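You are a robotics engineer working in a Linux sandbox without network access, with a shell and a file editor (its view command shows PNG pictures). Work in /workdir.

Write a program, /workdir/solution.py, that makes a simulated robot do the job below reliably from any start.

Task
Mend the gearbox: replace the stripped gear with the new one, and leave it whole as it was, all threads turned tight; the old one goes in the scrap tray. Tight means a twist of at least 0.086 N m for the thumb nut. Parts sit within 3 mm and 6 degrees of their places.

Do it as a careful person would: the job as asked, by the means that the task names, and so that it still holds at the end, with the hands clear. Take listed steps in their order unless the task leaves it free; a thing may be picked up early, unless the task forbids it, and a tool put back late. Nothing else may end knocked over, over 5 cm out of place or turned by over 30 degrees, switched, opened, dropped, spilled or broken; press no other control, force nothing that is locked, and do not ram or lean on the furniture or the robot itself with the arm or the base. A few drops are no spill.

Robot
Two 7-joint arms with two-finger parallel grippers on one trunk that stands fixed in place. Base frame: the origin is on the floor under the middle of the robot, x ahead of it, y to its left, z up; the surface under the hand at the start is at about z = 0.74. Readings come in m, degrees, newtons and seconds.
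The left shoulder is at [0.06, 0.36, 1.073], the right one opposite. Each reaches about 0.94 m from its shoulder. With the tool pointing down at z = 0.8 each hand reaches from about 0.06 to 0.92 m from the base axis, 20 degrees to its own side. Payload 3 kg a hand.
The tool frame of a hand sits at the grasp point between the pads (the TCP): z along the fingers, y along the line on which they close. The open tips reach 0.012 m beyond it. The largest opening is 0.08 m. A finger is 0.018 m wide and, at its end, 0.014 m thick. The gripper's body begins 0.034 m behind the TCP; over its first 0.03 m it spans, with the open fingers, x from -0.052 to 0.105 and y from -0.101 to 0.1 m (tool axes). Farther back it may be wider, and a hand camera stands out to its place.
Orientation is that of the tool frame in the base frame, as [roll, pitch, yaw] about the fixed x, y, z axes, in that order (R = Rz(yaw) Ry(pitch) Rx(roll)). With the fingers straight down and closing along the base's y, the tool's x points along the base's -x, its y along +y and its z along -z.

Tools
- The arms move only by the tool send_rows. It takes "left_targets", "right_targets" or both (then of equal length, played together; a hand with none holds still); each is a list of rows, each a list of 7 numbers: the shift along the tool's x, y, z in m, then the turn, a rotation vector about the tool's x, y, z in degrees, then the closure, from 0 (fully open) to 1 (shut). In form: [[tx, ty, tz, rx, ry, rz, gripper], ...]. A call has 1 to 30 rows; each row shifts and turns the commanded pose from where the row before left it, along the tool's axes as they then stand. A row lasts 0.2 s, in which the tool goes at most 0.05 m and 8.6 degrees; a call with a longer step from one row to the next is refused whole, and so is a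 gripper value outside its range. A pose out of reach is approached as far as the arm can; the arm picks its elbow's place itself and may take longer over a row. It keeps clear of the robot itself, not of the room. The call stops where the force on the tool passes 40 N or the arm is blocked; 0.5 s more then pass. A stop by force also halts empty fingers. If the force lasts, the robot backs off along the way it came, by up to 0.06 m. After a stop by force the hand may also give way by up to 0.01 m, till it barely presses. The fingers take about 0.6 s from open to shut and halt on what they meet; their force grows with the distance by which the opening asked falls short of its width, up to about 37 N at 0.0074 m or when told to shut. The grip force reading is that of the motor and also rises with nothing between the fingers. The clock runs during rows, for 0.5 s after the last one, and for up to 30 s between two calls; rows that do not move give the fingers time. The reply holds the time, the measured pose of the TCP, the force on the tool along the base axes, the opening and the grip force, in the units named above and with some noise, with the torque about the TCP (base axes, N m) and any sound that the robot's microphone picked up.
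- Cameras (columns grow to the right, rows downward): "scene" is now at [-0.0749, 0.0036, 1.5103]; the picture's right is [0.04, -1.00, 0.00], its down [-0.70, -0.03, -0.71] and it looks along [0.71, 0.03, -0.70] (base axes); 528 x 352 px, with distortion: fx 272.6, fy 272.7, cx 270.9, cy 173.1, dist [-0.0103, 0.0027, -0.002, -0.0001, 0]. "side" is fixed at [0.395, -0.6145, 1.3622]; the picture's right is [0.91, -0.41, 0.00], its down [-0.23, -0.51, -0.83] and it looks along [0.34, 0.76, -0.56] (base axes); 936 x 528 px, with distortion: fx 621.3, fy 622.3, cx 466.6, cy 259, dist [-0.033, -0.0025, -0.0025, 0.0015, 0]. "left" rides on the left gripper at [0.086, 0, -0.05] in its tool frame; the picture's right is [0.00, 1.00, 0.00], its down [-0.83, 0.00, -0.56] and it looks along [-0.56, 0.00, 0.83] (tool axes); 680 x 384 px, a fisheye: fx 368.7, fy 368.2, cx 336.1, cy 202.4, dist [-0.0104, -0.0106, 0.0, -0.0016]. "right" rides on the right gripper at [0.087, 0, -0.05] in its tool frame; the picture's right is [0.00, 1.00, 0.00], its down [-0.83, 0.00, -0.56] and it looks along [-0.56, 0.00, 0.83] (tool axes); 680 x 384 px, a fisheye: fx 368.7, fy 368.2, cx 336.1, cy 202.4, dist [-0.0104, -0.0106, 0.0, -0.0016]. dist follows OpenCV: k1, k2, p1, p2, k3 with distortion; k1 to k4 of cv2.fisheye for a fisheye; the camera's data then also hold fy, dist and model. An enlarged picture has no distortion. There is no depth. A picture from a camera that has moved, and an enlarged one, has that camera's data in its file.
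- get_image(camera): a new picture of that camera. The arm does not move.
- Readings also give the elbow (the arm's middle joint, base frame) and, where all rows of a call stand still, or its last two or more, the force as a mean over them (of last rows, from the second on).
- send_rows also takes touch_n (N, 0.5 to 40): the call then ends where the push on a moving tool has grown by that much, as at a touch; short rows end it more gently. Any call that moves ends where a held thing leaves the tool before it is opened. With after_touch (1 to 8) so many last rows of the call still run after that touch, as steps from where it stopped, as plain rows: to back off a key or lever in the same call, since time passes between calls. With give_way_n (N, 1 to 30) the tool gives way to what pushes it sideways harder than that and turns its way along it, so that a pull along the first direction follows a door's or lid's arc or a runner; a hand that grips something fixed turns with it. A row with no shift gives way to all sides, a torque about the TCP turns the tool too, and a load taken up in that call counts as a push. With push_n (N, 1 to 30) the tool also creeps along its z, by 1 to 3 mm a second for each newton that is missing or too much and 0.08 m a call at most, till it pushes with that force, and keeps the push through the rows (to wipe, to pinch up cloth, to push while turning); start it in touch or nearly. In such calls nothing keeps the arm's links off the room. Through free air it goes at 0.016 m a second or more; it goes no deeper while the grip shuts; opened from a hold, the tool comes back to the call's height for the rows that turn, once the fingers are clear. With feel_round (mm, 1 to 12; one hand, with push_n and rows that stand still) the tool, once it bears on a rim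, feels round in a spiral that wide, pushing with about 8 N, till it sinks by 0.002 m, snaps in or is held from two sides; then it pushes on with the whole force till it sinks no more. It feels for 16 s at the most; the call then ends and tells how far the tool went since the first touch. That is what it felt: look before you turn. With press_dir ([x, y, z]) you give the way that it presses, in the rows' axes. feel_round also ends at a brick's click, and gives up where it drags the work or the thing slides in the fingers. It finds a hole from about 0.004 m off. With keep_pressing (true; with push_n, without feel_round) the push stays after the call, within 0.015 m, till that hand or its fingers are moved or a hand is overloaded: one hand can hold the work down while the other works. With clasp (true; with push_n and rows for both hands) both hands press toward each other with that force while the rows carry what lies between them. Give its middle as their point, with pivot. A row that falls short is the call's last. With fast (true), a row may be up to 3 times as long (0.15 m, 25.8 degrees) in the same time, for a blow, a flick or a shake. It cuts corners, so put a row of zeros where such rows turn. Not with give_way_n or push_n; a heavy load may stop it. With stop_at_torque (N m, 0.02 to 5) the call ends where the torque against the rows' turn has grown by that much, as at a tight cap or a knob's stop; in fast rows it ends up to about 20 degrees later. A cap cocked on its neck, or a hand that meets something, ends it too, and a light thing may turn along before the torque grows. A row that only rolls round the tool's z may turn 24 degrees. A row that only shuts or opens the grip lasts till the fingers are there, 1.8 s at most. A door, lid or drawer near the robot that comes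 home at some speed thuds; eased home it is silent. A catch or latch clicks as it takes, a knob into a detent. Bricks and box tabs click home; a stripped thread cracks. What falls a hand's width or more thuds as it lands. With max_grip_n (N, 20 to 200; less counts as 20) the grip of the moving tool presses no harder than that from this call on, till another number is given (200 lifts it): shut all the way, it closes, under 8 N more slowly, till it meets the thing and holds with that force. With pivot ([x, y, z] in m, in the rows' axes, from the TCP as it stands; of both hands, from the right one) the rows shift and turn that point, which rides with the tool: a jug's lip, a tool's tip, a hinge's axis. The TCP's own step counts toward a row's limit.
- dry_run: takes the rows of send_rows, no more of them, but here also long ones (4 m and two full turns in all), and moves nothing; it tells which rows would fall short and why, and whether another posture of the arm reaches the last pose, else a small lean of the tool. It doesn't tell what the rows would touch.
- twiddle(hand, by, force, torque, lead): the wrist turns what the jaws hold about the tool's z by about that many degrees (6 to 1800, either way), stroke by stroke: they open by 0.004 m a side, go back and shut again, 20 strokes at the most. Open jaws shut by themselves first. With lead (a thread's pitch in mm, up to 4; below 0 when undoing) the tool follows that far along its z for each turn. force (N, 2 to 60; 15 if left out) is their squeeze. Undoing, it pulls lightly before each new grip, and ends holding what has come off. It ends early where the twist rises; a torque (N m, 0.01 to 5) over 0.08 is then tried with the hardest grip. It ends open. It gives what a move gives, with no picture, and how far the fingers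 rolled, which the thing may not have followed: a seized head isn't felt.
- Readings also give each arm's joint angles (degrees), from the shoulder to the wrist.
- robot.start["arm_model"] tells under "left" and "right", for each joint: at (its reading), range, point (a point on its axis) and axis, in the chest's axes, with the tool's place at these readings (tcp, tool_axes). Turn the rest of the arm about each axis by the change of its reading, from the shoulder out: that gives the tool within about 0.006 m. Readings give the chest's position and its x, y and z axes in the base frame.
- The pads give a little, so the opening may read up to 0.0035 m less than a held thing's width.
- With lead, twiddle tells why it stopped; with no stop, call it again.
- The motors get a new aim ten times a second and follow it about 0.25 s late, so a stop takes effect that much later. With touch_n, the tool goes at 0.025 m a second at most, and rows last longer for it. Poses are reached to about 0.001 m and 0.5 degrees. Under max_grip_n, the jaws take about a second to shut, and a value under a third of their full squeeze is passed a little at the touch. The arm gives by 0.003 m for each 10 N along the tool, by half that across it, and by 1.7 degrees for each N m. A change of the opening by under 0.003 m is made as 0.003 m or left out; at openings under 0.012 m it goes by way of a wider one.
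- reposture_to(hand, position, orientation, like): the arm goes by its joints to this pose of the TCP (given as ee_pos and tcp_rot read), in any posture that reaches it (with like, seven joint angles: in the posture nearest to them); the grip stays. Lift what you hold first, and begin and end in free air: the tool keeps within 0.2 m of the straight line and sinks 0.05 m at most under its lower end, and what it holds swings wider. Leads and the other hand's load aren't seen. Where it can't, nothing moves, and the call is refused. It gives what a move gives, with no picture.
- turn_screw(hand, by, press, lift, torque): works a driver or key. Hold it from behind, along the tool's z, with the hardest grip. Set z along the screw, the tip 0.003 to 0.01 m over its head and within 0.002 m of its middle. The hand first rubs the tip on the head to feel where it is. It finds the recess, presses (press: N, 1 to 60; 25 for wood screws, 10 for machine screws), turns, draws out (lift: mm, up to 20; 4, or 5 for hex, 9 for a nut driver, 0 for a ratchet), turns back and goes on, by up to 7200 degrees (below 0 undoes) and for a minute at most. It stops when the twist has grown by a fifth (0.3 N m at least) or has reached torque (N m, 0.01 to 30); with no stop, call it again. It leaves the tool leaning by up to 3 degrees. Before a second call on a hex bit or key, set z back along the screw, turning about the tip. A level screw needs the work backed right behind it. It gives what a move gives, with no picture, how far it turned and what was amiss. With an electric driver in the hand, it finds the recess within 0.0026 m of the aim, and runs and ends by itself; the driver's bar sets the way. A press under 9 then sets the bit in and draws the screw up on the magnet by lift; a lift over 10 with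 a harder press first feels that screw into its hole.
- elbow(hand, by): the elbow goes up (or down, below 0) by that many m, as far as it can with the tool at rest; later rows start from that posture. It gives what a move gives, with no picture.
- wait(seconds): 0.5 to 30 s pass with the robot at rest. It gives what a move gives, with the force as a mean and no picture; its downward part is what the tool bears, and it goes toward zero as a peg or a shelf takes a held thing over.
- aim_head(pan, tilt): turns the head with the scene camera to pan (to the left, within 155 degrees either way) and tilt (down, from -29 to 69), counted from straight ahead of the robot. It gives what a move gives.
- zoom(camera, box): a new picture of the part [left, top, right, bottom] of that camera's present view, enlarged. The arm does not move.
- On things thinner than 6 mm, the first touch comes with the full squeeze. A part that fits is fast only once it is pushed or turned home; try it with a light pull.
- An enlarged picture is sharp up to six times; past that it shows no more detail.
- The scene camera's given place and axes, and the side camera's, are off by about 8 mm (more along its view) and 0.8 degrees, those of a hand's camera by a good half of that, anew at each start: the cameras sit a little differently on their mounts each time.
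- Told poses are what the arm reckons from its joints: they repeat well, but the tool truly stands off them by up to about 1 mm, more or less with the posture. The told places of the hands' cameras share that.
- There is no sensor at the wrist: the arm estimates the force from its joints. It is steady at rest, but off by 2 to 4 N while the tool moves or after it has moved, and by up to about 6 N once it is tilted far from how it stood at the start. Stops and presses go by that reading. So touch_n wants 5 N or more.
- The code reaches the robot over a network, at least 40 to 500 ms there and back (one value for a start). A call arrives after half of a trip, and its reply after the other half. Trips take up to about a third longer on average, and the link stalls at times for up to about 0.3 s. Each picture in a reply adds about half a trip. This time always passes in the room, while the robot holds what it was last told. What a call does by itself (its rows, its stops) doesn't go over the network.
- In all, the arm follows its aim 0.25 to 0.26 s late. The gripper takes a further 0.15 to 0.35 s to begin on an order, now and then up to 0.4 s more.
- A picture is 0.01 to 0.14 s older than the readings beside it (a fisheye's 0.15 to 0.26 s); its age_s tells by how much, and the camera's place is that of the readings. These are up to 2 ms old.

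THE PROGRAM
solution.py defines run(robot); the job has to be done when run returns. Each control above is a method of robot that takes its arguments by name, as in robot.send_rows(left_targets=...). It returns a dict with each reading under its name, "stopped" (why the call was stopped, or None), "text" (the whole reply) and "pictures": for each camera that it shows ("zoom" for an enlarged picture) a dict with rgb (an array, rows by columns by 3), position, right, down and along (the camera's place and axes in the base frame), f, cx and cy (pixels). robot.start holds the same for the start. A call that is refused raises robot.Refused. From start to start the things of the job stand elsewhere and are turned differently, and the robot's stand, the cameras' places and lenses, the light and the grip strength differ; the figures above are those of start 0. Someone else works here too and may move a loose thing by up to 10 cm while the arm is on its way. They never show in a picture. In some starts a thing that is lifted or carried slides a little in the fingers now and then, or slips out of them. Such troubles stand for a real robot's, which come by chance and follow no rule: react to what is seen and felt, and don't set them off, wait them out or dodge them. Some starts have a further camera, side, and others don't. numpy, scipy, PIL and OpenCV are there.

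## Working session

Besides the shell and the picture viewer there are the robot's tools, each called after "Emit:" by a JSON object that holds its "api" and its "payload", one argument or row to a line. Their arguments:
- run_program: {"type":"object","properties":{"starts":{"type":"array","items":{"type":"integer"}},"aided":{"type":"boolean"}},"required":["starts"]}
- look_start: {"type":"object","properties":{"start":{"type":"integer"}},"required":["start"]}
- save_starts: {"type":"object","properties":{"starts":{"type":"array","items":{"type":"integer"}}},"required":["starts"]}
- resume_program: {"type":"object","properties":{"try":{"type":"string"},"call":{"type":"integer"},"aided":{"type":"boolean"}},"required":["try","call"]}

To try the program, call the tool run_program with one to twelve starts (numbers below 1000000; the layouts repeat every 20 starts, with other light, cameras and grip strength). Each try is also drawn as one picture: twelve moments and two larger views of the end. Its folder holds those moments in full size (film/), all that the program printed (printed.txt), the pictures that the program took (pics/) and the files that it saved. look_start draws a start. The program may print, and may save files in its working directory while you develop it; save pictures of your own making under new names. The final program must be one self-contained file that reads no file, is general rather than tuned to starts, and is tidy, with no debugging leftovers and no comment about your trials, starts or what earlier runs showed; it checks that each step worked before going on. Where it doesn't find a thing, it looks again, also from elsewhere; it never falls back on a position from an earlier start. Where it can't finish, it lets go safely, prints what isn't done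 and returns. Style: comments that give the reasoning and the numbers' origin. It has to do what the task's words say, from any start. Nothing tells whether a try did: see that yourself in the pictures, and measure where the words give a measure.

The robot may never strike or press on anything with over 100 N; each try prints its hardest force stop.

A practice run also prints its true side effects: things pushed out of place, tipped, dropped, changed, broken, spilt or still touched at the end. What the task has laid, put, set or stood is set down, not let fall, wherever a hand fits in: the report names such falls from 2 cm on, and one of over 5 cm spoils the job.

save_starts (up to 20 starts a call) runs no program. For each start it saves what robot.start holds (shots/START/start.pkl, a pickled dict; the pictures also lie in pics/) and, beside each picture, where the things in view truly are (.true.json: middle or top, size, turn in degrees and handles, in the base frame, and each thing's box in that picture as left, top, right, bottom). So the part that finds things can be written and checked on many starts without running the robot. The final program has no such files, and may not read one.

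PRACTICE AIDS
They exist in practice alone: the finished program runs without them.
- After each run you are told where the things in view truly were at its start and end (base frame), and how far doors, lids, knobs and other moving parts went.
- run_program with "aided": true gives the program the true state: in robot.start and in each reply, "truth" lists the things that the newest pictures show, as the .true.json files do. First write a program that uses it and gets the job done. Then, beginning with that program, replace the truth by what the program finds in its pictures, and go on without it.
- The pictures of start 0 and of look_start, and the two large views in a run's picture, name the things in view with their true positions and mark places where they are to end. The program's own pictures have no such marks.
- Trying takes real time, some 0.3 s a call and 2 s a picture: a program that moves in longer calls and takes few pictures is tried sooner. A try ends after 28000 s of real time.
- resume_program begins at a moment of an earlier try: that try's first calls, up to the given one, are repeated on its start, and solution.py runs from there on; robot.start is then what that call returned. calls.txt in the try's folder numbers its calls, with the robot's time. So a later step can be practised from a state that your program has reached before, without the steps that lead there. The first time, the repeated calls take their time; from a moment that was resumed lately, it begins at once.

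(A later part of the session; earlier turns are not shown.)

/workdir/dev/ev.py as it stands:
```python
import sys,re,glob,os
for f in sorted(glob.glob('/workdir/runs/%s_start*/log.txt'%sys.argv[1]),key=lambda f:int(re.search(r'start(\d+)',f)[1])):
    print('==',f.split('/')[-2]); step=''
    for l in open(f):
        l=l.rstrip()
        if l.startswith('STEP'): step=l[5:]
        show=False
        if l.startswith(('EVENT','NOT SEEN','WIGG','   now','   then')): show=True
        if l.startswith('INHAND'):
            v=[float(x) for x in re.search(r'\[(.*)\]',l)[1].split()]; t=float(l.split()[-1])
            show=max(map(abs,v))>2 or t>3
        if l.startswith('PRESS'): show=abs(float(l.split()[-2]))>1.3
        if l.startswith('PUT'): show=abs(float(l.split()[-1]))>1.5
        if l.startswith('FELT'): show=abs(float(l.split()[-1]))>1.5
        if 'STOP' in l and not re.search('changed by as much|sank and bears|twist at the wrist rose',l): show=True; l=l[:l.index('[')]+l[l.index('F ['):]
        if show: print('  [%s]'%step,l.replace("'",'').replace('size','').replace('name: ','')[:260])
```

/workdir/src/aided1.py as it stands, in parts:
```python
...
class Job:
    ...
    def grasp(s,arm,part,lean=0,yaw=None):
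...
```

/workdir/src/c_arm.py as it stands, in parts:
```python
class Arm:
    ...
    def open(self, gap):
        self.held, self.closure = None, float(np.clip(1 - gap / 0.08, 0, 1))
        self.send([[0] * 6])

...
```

```bash
cd /workdir
f(){ sed 's/stopped in row\(.*\) (.* hand): /\1/' | cut -c1-170; }; sed -n 8,32p runs/014_start5/log.txt | f; awk '/STEP mount thumb/{n++} n==1' runs/014_start5/log.txt | grep -v STROKE | f | sed -n 12,45p;  grep -h TWIDDLE -B1 runs/014_start{0,2,3,9,13,15}/log.txt | grep twid | sed 's/.*} t//; s/F \[.*gf//; s/the twist at the wrist rose to the torque asked for/TW/g' | cut -c1-150
```

```text
  #10 send l 1  t 16.6 [0.5916, 0.0533, 0.8774] [179.9, -0.2, 90.2] F [0.3, 0.8, -2.1] Tz 0.07 op 0.0096 gf 0.1  
STEP remove thumb nut
  #11 send l 2  t 17.6 [0.5918, 0.0531, 0.9101] [179.9, -0.2, 90.2] F [-0.5, 0.4, 0.0] Tz -0.07 op 0.0096 gf 0.0  
  #12 send l 18  t 21.8 [0.5848, 0.0045, 0.9878] [-179.9, 0.3, -119.9] F [-0.7, 0.5, 0.6] Tz -0.14 op 0.0096 gf 0.1  
  #14 send l 11  t 24.9 [0.5847, 0.004, 0.9873] [-179.9, -0.2, -20.2] F [0.5, 0.0, -0.2] Tz -0.04 op 0.0096 gf 0.0  
  #16 send l 5  t 26.9 [0.5843, 0.0037, 0.9873] [179.8, 0.0, 90.4] F [0.4, -0.7, -0.4] Tz -0.03 op 0.0096 gf 0.0  
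  #18 send l 4  t 28.7 [0.5926, 0.0001, 0.8594] [179.9, 0.1, 89.9] F [-0.8, -0.6, -1.0] Tz 0.01 op 0.0298 gf 0.1  
  #19 send l 19 {'max_grip_n': 30} t 34.1 [0.5921, 0.0017, 0.8601] [179.9, 0.1, -126.7] F [0.8, 2.1, -2.0] Tz -0.11 op 0.018 gf 24.4  
  #20 send l 24 {'max_grip_n': 20} t 41.3 [0.5912, 0.0004, 0.8614] [179.7, 0.0, -126.7] F [-6.0, 1.5, -1.7] Tz -0.05 op 0.018 gf 18.5  
  #21 send l 24 {'max_grip_n': 20} t 48.6 [0.5912, 0.0004, 0.8629] [179.8, -0.1, -126.8] F [-5.0, 2.5, 1.6] Tz 0.03 op 0.018 gf 16.9  
  #22 send l 24 {'max_grip_n': 20} t 55.8 [0.5914, 0.0008, 0.8638] [179.9, 0.1, -126.9] F [-2.6, 1.2, -2.2] Tz -0.14 op 0.018 gf 20.6  
  #23 send l 24 {'max_grip_n': 20} t 62.6 [0.5913, 0.0005, 0.8647] [179.8, 0.0, -126.6] F [-3.0, 0.4, -1.3] Tz 0.0 op 0.018 gf 17.1  
  #24 send l 24 {'max_grip_n': 20} t 69.6 [0.5913, 0.0005, 0.8657] [179.8, -0.1, -126.6] F [-4.5, 3.3, -0.7] Tz -0.06 op 0.018 gf 17.3  
  #25 send l 24 {'max_grip_n': 20} t 76.6 [0.5915, 0.0006, 0.8667] [179.9, 0.1, -126.7] F [-4.3, -0.7, -0.8] Tz -0.08 op 0.018 gf 17.2  
  #26 send l 24 {'max_grip_n': 20} t 83.7 [0.5915, 0.0005, 0.8688] [-179.9, 0.1, -126.9] F [-1.6, 1.4, -1.1] Tz -0.09 op 0.018 gf 20.3  
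  #27 send l 24 {'max_grip_n': 30} t 90.4 [0.5914, 0.0004, 0.8699] [179.9, -0.2, -127.1] F [-2.4, 1.4, -0.6] Tz -0.13 op 0.0177 gf 27.3  
  #28 send l 3 {'touch_n': 9} t 91.6 [0.592, 0.0004, 0.8751] [179.9, -0.2, -127.0] F [-3.9, 1.3, -2.4] Tz -0.09 op 0.0177 gf 27.5  
INHAND thumb nut a [-1.1 -0.5  3.6] tilt 0
  #30 send l 3  t 93.2 [0.5931, 0.0006, 0.9135] [-180.0, -0.1, -127.1] F [0.1, -0.6, -1.4] Tz -0.1 op 0.0177 gf 27.8  
  #31 send l 6  t 95.0 [0.5928, 0.0003, 0.9141] [180.0, 0.3, 90.7] F [0.6, 0.1, -1.0] Tz -0.1 op 0.0177 gf 28.2  
  #32 send l 11  t 97.8 [0.432, 0.0497, 0.77] [179.9, 0.1, 90.1] F [-0.5, 0.5, -0.3] Tz -0.12 op 0.0177 gf 27.8  
INHAND thumb nut d [-0.7 -0.   3.5] tilt 0
  #34 send l 6 {'touch_n': 6} t 99.8 [0.432, 0.0495, 0.7577] [180.0, 0.1, 90.1] F [-0.8, -0.7, -0.1] Tz 0.06 op 0.0177 gf 27.6 STOP  5the force on the tool changed by as 
  #35 send l 3 {'touch_n': 6} t 100.8 [0.4319, 0.0496, 0.7577] [180.0, 0.1, 90.1] F [-0.9, 0.2, 0.4] Tz -0.06 op 0.0177 gf 27.9 STOP  2the force on the tool changed by as
PUT thumb nut 3.2
INHAND thumb nut c [ 0.  -0.1 -0. ] tilt 0
  #219 send l 1  t 404.0 [0.592, 0.0016, 0.8848] [179.9, 0.2, 90.0] F [1.0, 0.5, 0.2] Tz -0.04 op 0.018 gf 28.1  
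  #220 send l 6 {'touch_n': 6} t 405.9 [0.5918, 0.0013, 0.865] [180.0, 0.1, 90.0] F [1.4, -0.5, -0.7] Tz -0.02 op 0.018 gf 27.7 STOP  6the force on the tool changed by as
LOWERED thumb nut over home -0.5 entry 9.0 aim err [0.3 0.6]
  #221 send l 6 {'push_n': 5} t 408.0 [0.592, 0.0009, 0.8647] [179.8, -0.5, -30.1] F [-1.0, -1.1, 5.6] Tz 0.07 op 0.018 gf 28.1  
  #222 send l 1  t 409.4 [0.592, 0.0009, 0.8646] [179.8, -0.5, -30.1] F [0.6, 0.0, -0.1] Tz 0.05 op 0.0279 gf 0.2  
  #223 send l 1  t 410.2 [0.592, 0.0013, 0.8634] [-180.0, 0.0, -30.1] F [0.4, 0.8, -0.3] Tz -0.07 op 0.0279 gf 0.0  
  #224 send l 24 {'max_grip_n': 20} t 416.8 [0.592, 0.0013, 0.8631] [179.9, -0.1, -31.2] F [0.4, 1.9, 2.6] Tz -0.03 op 0.018 gf 19.2  
  #225 send l 24 {'max_grip_n': 20} t 423.7 [0.5915, 0.0016, 0.862] [-180.0, 0.0, -31.1] F [-0.1, -1.0, -0.7] Tz -0.05 op 0.018 gf 17.9  
  #226 send l 24 {'max_grip_n': 20} t 430.6 [0.5911, 0.0015, 0.8613] [179.9, 0.0, -31.3] F [-2.9, 1.7, 2.9] Tz -0.03 op 0.018 gf 19.9  
  #227 send l 24 {'max_grip_n': 20} t 438.2 [0.5916, 0.0011, 0.8598] [-180.0, -0.2, -31.2] F [1.3, 1.2, 1.5] Tz -0.01 op 0.018 gf 19.3  
  #228 send l 24 {'max_grip_n': 20} t 444.8 [0.5914, 0.001, 0.8589] [-179.9, -0.1, -31.2] F [1.2, 0.8, 2.1] Tz -0.05 op 0.0183 gf 17.9  
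  #229 send l 24 {'max_grip_n': 20} t 451.8 [0.5914, 0.0014, 0.8578] [-180.0, 0.0, -31.3] F [-2.3, 2.8, 0.5] Tz 0.04 op 0.0183 gf 17.9  
  #230 send l 24 {'max_grip_n': 20} t 456.5 [0.5915, 0.0016, 0.8579] [179.9, 0.0, -126.5] F [0.5, 0.5, -0.7] Tz -0.06 op 0.0232 gf 0.1 STOP  13the force on the tool passe
  #231 send l 14 {'max_grip_n': 20} t 460.9 [0.5913, 0.0014, 0.8578] [-180.0, 0.1, -31.7] F [-4.2, 0.9, 2.8] Tz -0.16 op 0.018 gf 20.5  
  #232 send l 1  t 462.3 [0.5914, 0.0014, 0.8578] [180.0, 0.0, -31.8] F [-0.4, -0.3, -0.1] Tz -0.14 op 0.0282 gf 0.0  
  #233 send l 6  t 464.1 [0.5924, 0.002, 0.8579] [-180.0, 0.1, 90.7] F [1.3, 0.0, 1.3] Tz -0.07 op 0.0279 gf 0.0  
  #234 send l 1  t 464.9 [0.592, 0.0007, 0.8598] [-180.0, 0.0, 90.0] F [-0.5, 0.2, -1.0] Tz -0.1 op 0.0282 gf 0.1  
  #235 twid l 0 {'by': 360, 'force': 15, 'lead': 0.8, 'torque': 0.16} t 491.3 [0.5916, 0.0018, 0.8596] [-179.9, -0.3, 102.9] F [-0.3, -1.0, -0.9] Tz 0.03 op 0.0301 gf 0.0
TWIDDLE {'centre': [0.592, 0.001, 0.852], 'name': 'thumb nut', 'size': [0.018, 0.018, 0.012], 'yaw': 13.0, 'tilt': 0, 'foot_top_z': [0.846, 0.858]}
  #236 twid l 0 {'by': 360, 'force': 15, 'lead': 0.8, 'torque': 0.16} t 504.0 [0.5917, 0.0014, 0.8597] [180.0, -0.2, 100.2] F [0.9, 0.0, -0.4] Tz -0.07 op 0.0291 gf 0.1 S
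TWIDDLE {'centre': [0.592, 0.001, 0.852], 'name': 'thumb nut', 'size': [0.018, 0.018, 0.012], 'yaw': 10.0, 'tilt': 0, 'foot_top_z': [0.846, 0.858]}
  #237 send l 1  t 504.9 [0.5915, 0.0013, 0.8835] [-179.9, -0.2, 100.2] F [0.5, 0.4, -0.9] Tz -0.07 op 0.0291 gf 0.1  
  #238 send l 1  t 506.5 [0.5915, 0.0012, 0.8839] [180.0, -0.2, 100.2] F [-0.3, -0.2, -0.4] Tz -0.14 op 0.0102 gf 0.1  
  #239 send l 5 {'touch_n': 6} t 508.3 [0.5916, 0.0011, 0.8697] [180.0, -0.2, 100.2] F [0.4, 0.7, -0.5] Tz -0.08 op 0.0102 gf 0.1 STOP  5the force on the tool changed by 
PRESS thumb nut left -0.3 0.0102
  #240 send l 1  t 509.1 [0.5922, 0.0014, 0.889] [-179.9, -0.2, 100.2] F [0.5, 0.9, -0.9] Tz 0.02 op 0.0102 gf 0.0  
MOUNTED {'centre': [0.592, 0.001, 0.852], 'name': 'thumb nut', 'size': [0.018, 0.018, 0.012], 'yaw': 10.0, 'tilt': 0, 'foot_top_z': [0.846, 0.858]}
 557.8 [0.692, -0.0489, 0.8598] [-180.0, 0.4, 105.0]  0.0 STOP TW fingers rolled: 193.0 / strokes: 4 / stopped: TW
 570.2 [0.692, -0.0489, 0.8599] [180.0, 0.3, 101.4]  0.0 STOP TW fingers rolled: 2.0 / strokes: 2 / stopped: TW
 690.9 [0.6922, 0.0574, 0.861] [180.0, -0.2, 63.6]  0.0 STOP TW fingers rolled: 165.0 / strokes: 4 / stopped: TW
 703.0 [0.692, 0.0571, 0.8609] [-180.0, -0.3, 60.0]  0.1 STOP TW fingers rolled: 2.0 / strokes: 2 / stopped: TW
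 472.8 [0.5922, -0.0997, 0.8596] [180.0, 0.1, -125.7]  0.2 STOP TW fingers rolled: 204.0 / strokes: 4 / stopped: TW
 484.8 [0.5922, -0.0996, 0.8595] [180.0, 0.1, -130.1]  0.0 STOP TW fingers rolled: 1.0 / strokes: 2 / stopped: TW
 592.0 [0.5925, 0.0067, 0.859] [-179.9, 0.3, -76.0]  0.1 STOP TW fingers rolled: 224.0 / strokes: 4 / stopped: TW
 604.1 [0.5925, 0.0069, 0.859] [180.0, 0.4, -77.8]  0.0 STOP TW fingers rolled: 1.0 / strokes: 2 / stopped: TW
 522.4 [0.5917, -0.0499, 0.8598] [179.9, -0.2, 100.7]  0.1 STOP TW fingers rolled: 223.0 / strokes: 4 / stopped: TW
 534.5 [0.5917, -0.0499, 0.8597] [180.0, -0.2, 98.2]  0.0 STOP TW fingers rolled: 2.0 / strokes: 2 / stopped: TW
 649.3 [0.592, 0.056, 0.8593] [180.0, -0.1, 102.2]  0.1 STOP TW fingers rolled: 197.0 / strokes: 4 / stopped: TW
 661.1 [0.592, 0.056, 0.8592] [180.0, -0.1, 99.8]  0.0 STOP TW fingers rolled: 1.0 / strokes: 2 / stopped: TW
 471.9 [0.7417, 0.0499, 0.8582] [180.0, 0.0, 82.1]  0.0 STOP TW fingers rolled: 2.0 / strokes: 2 / stopped: TW
 483.9 [0.7415, 0.0491, 0.8584] [-179.9, 0.0, 81.6]  0.1 STOP TW fingers rolled: 1.0 / strokes: 2 / stopped: TW
 583.9 [0.7419, 0.1568, 0.858] [-180.0, 0.1, 82.5]  0.1 STOP TW fingers rolled: 2.0 / strokes: 2 / stopped: TW
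 596.2 [0.7418, 0.1564, 0.858] [-180.0, 0.1, 82.6]  0.1 STOP TW fingers rolled: 1.0 / strokes: 2 / stopped: TW
 482.4 [0.6418, -0.0492, 0.8602] [-179.8, -0.1, -119.9]  0.1 STOP TW fingers rolled: 195.0 / strokes: 4 / stopped: TW
 494.2 [0.6419, -0.0491, 0.8603] [-179.9, 0.0, -123.2]  0.0 STOP TW fingers rolled: 2.0 / strokes: 2 / stopped: TW
 596.1 [0.6422, 0.0566, 0.8604] [-180.0, 0.3, -75.3]  0.1 STOP TW fingers rolled: 213.0 / strokes: 4 / stopped: TW
 607.8 [0.6423, 0.0562, 0.8606] [180.0, 0.3, -77.4]  0.1 STOP TW fingers rolled: 2.0 / strokes: 2 / stopped: TW
 532.9 [0.6419, 0.001, 0.8597] [-179.7, -0.1, 102.8]  0.0 STOP TW fingers rolled: 219.0 / strokes: 4 / stopped: TW
 544.8 [0.6419, 0.0012, 0.8596] [-179.7, -0.1, 99.4]  0.0 STOP TW fingers rolled: 2.0 / strokes: 2 / stopped: TW
 657.4 [0.642, 0.1067, 0.8605] [-180.0, -0.5, 96.6]  0.1 STOP TW fingers rolled: 194.0 / strokes: 4 / stopped: TW
 669.7 [0.6419, 0.1071, 0.8606] [180.0, -0.5, 94.6]  0.0 STOP TW fingers rolled: 2.0 / strokes: 2 / stopped: TW
```

```bash
cd /workdir
cat > dev/gm.py <<'E'
import sys,glob,numpy as np,cv2
from PIL import Image,ImageDraw
cols,w,gam=int(sys.argv[1]),int(sys.argv[2]),float(sys.argv[3])
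fs=[f for a in sys.argv[4:] for f in sorted(glob.glob(a))]
ims=[]
for f in fs:
    a=np.asarray(Image.open(f).convert('RGB'))/255.; i=Image.fromarray((a**gam*255).astype(np.uint8)); i=i.resize((w,int(i.height*w/i.width)),Image.LANCZOS)
    ImageDraw.Draw(i).text((3,3),f.split('/')[-2][4:]+' '+f.split('/')[-1][:-4],fill=(0,255,0)); ims.append(i)
h=max(i.height for i in ims); W=Image.new('RGB',(w*cols,h*((len(ims)+cols-1)//cols)))
for k,i in enumerate(ims): W.paste(i,(w*(k%cols),h*(k//cols)))
W.save('/workdir/m.png')
E
r=runs/014_start; python dev/gm.py 6 300 0.55 "${r}0/*in_brass*.png" "${r}6/*in_brass*_[ad].png" "${r}15/*in_output*.png" "${r}9/*in_output*_[ad].png" "${r}11/*in_thumb*.png" "${r}11/*in_strip*.png" "${r}2/*in_new*.png" "${r}2/*in_gearbox*_[ac].png"
```

```text
(no output)
```

View /workdir/m.png

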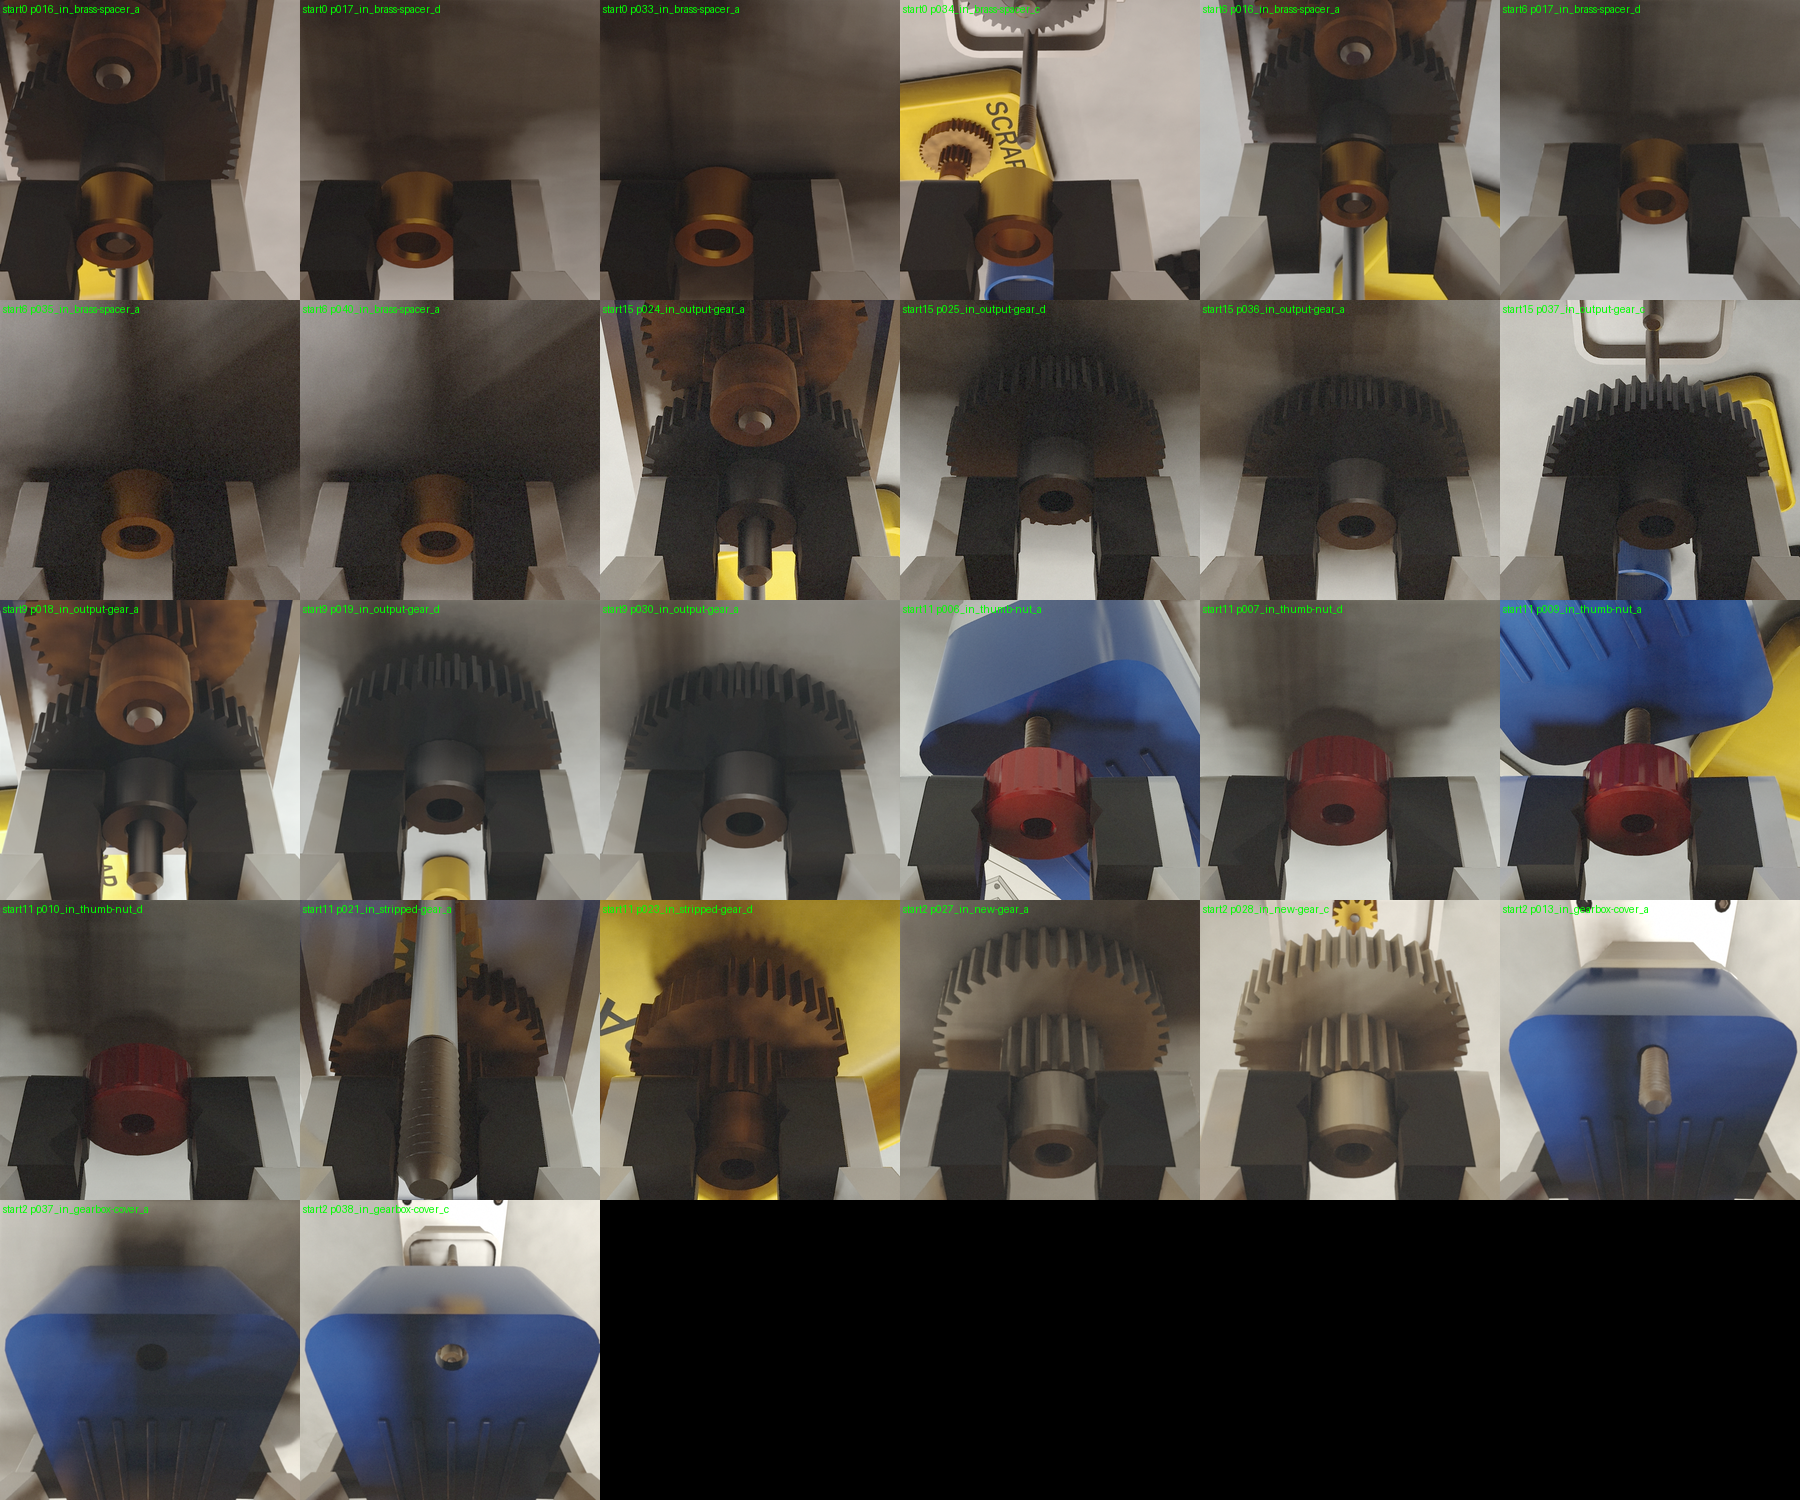

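```bash
cd /workdir && cat src/a_head.py src/c_arm.py
```

```text
"""Mend the gearbox: take it apart, swap the stripped gear for the new one, put it together."""
import math
from dataclasses import dataclass

import cv2
import numpy as np
from scipy import ndimage
from scipy.optimize import least_squares
from scipy.spatial.transform import Rotation

# All lengths are in m, all angles in degrees.

TABLE_Z = 0.74
TIP = 0.012
STUD_SPAN = 0.053
STUD_TOP = 0.120
PITCH = 0.0008
THREAD = 0.005
TRAVEL = 0.17
LOOK = 0.13
REACH = 0.775
GRIP_N = 30
TIGHT_NM = 0.16


@dataclass(frozen=True)
class Kind:
    colour: str
    height: float
    radius: float
    width: float
    grip: float
    seat: float
    entry: float
    along: float = 0.0


NUT = Kind("red", 0.012, 0.009, 0.0185, 0.0145, 0.106, 0.120)
COVER = Kind("blue", 0.034, 0.068, 0.0555, 0.026, 0.072, 0.089)
SPACER = Kind("brass", 0.010, 0.0065, 0.0127, 0.0140, 0.092, 0.102, -0.021)
OUTPUT = Kind("dark", 0.017, 0.0205, 0.0146, 0.0220, 0.075, 0.102, -0.021)
OLD = Kind("brown", 0.028, 0.0185, 0.0136, 0.029, 0.065, 0.093, 0.009)
NEW = Kind("white", 0.028, 0.0185, 0.0136, 0.029, 0.065, 0.093, 0.009)


class Setback(Exception):
    """A step did not work; it may be tried again."""


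class Dropped(Setback):
    """The held part has left the fingers."""


def unit(angle):
    return np.array([math.cos(math.radians(angle)), math.sin(math.radians(angle))])


def tool_axes(yaw, lean=0.0):
    """Fingers down. At yaw 0 the camera is on the robot's side; a lean above 0 raises it."""
    return Rotation.from_euler("ZY", [yaw, 180 + lean], degrees=True).as_matrix()


class Arm:
    """One arm. Rows count from the commanded pose, so that pose is kept track of here."""

    def __init__(self, robot, readings, name):
        self.robot, self.readings, self.name = robot, readings, name
        self.side = 1 if name == "right" else -1
        self.shoulder = np.array([0.06, -0.36 * self.side])
        self.closure = 0.0
        self.held = None
        self.bias = None
        self.resync()

    def read(self, key):
        return np.array(self.readings[f"{self.name}_{key}"], float)

    @property
    def pos(self):
        return self.read("ee_pos")

    @property
    def axes(self):
        return Rotation.from_euler("xyz", self.read("tcp_rot"), degrees=True).as_matrix()

    @property
    def opening(self):
        return float(self.read("opening"))

    def stretch(self, xy):
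        return float(np.linalg.norm(np.asarray(xy)[:2] - self.shoulder))

    def yaw_range(self, xy):
        """Yaws that the wrist joint (-209 to 119) allows over xy, less 25 for the elbow's swing."""
        dx, dy = np.asarray(xy)[:2] - self.shoulder
        heading = math.degrees(math.atan2(dy, dx))
        return sorted((heading - self.side * 94, heading + self.side * 184))

    def resync(self):
        self.aim, self.aim_axes = self.pos, self.axes

    def aim_angles(self):
        axes = self.aim_axes
        yaw = math.degrees(math.atan2(-axes[0, 1], axes[1, 1]))
        middle = np.mean(self.yaw_range(self.aim))
        return (yaw - middle + 180) % 360 - 180 + middle, math.degrees(math.asin(axes[2, 0]))

    def call(self, tool, **args):
        reply = getattr(self.robot, tool)(**args)
        self.readings.update(reply)
        return reply

    def send(self, rows, **options):
        """Play rows of shift, turn and, if given, closure. Return why they were stopped, or None."""
        for first in range(0, len(rows), 30):
            batch = []
            for row in rows[first:first + 30]:
                self.closure = row[6] if len(row) > 6 else self.closure
                batch.append([*map(float, row[:6]), float(self.closure)])
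                self.aim = self.aim + self.aim_axes @ row[:3]
                self.aim_axes = self.aim_axes @ Rotation.from_rotvec(row[3:6], degrees=True).as_matrix()
            stop = self.call("send_rows", **{f"{self.name}_targets": batch}, **options)["stopped"]
            if stop and "touch_n" in options:
                self.aim[2] = self.pos[2]
            elif stop:
                self.resync()
            elif "push_n" in options:
                self.aim[2] = self.pos[2] - 0.0003 * options["push_n"]
            if self.held and self.opening < self.held.kind.width - 0.004:
                self.held = None
                raise Dropped("the part has left the fingers")
            if stop:
                return stop
        return None

    def path(self, places, yaw, lean, step):
        """Rows along straight legs through the places; the first leg also takes the turn."""
        yaw0, lean0 = self.aim_angles()
        yaw = yaw0 if yaw is None else yaw
        rest = Rotation.from_matrix(tool_axes(yaw0, lean0).T @ self.aim_axes).as_rotvec()
        rows, here, axes = [], self.aim, self.aim_axes
        turn = math.hypot(yaw - yaw0, lean - lean0) + np.degrees(np.linalg.norm(rest))
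        for place in places:
            shift = np.asarray(place, float) - here
            count = max(1, math.ceil(np.linalg.norm(shift) / step), math.ceil(turn / 8.4))
            for share in np.arange(1, count + 1) / count:
                left = 1 - share if turn else 0.0
                after = (tool_axes(yaw + left * (yaw0 - yaw), lean + left * (lean0 - lean))
                         @ Rotation.from_rotvec(left * rest).as_matrix())
                rows.append([*axes.T @ shift / count,
                             *Rotation.from_matrix(axes.T @ after).as_rotvec(degrees=True)])
                axes = after
            here, turn = here + shift, 0.0
        return rows

    def move(self, *places, yaw=None, lean=0.0, step=0.04):
        """Go through free air; anything that stops the arm there is a setback."""
        stop = self.send(self.path(places, yaw, lean, step))
        if stop:
            raise Setback(f"the {self.name} arm was stopped: {stop}")
        if np.linalg.norm(self.pos - self.aim) > 0.002:
            self.resync()

    def lower(self, z, lean=0.0, expected=None):
        """Feel straight down to z. Return True where something is in the way."""
        xy = self.aim[:2]
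        for _ in range(6):
            before = self.pos[2]
            if not self.send(self.path([[*xy, z]], None, lean, 0.004), touch_n=6):
                return False
            if before - self.pos[2] < 0.0008 or (expected and abs(self.pos[2] - expected) < 0.0015):
                break
        return True

    def roll(self, yaw):
        """Rows that turn on the spot; such rows may take 24 degrees each."""
        turn = self.aim_angles()[0] - yaw
        count = math.ceil(abs(turn) / 24 - 0.001)
        return [[0, 0, 0, 0, 0, float(np.clip(turn / count, -24, 24))] for _ in range(count)]

    def roll_to(self, yaw):
        if self.send(self.roll(yaw)):
            raise Setback(f"the {self.name} wrist was stopped")

    def open(self, gap):
        self.held, self.closure = None, float(np.clip(1 - gap / 0.08, 0, 1))
        self.send([[0] * 6])

    def shut(self, force=GRIP_N):
        self.closure = 1.0
        self.send([[0] * 6], max_grip_n=force)
```

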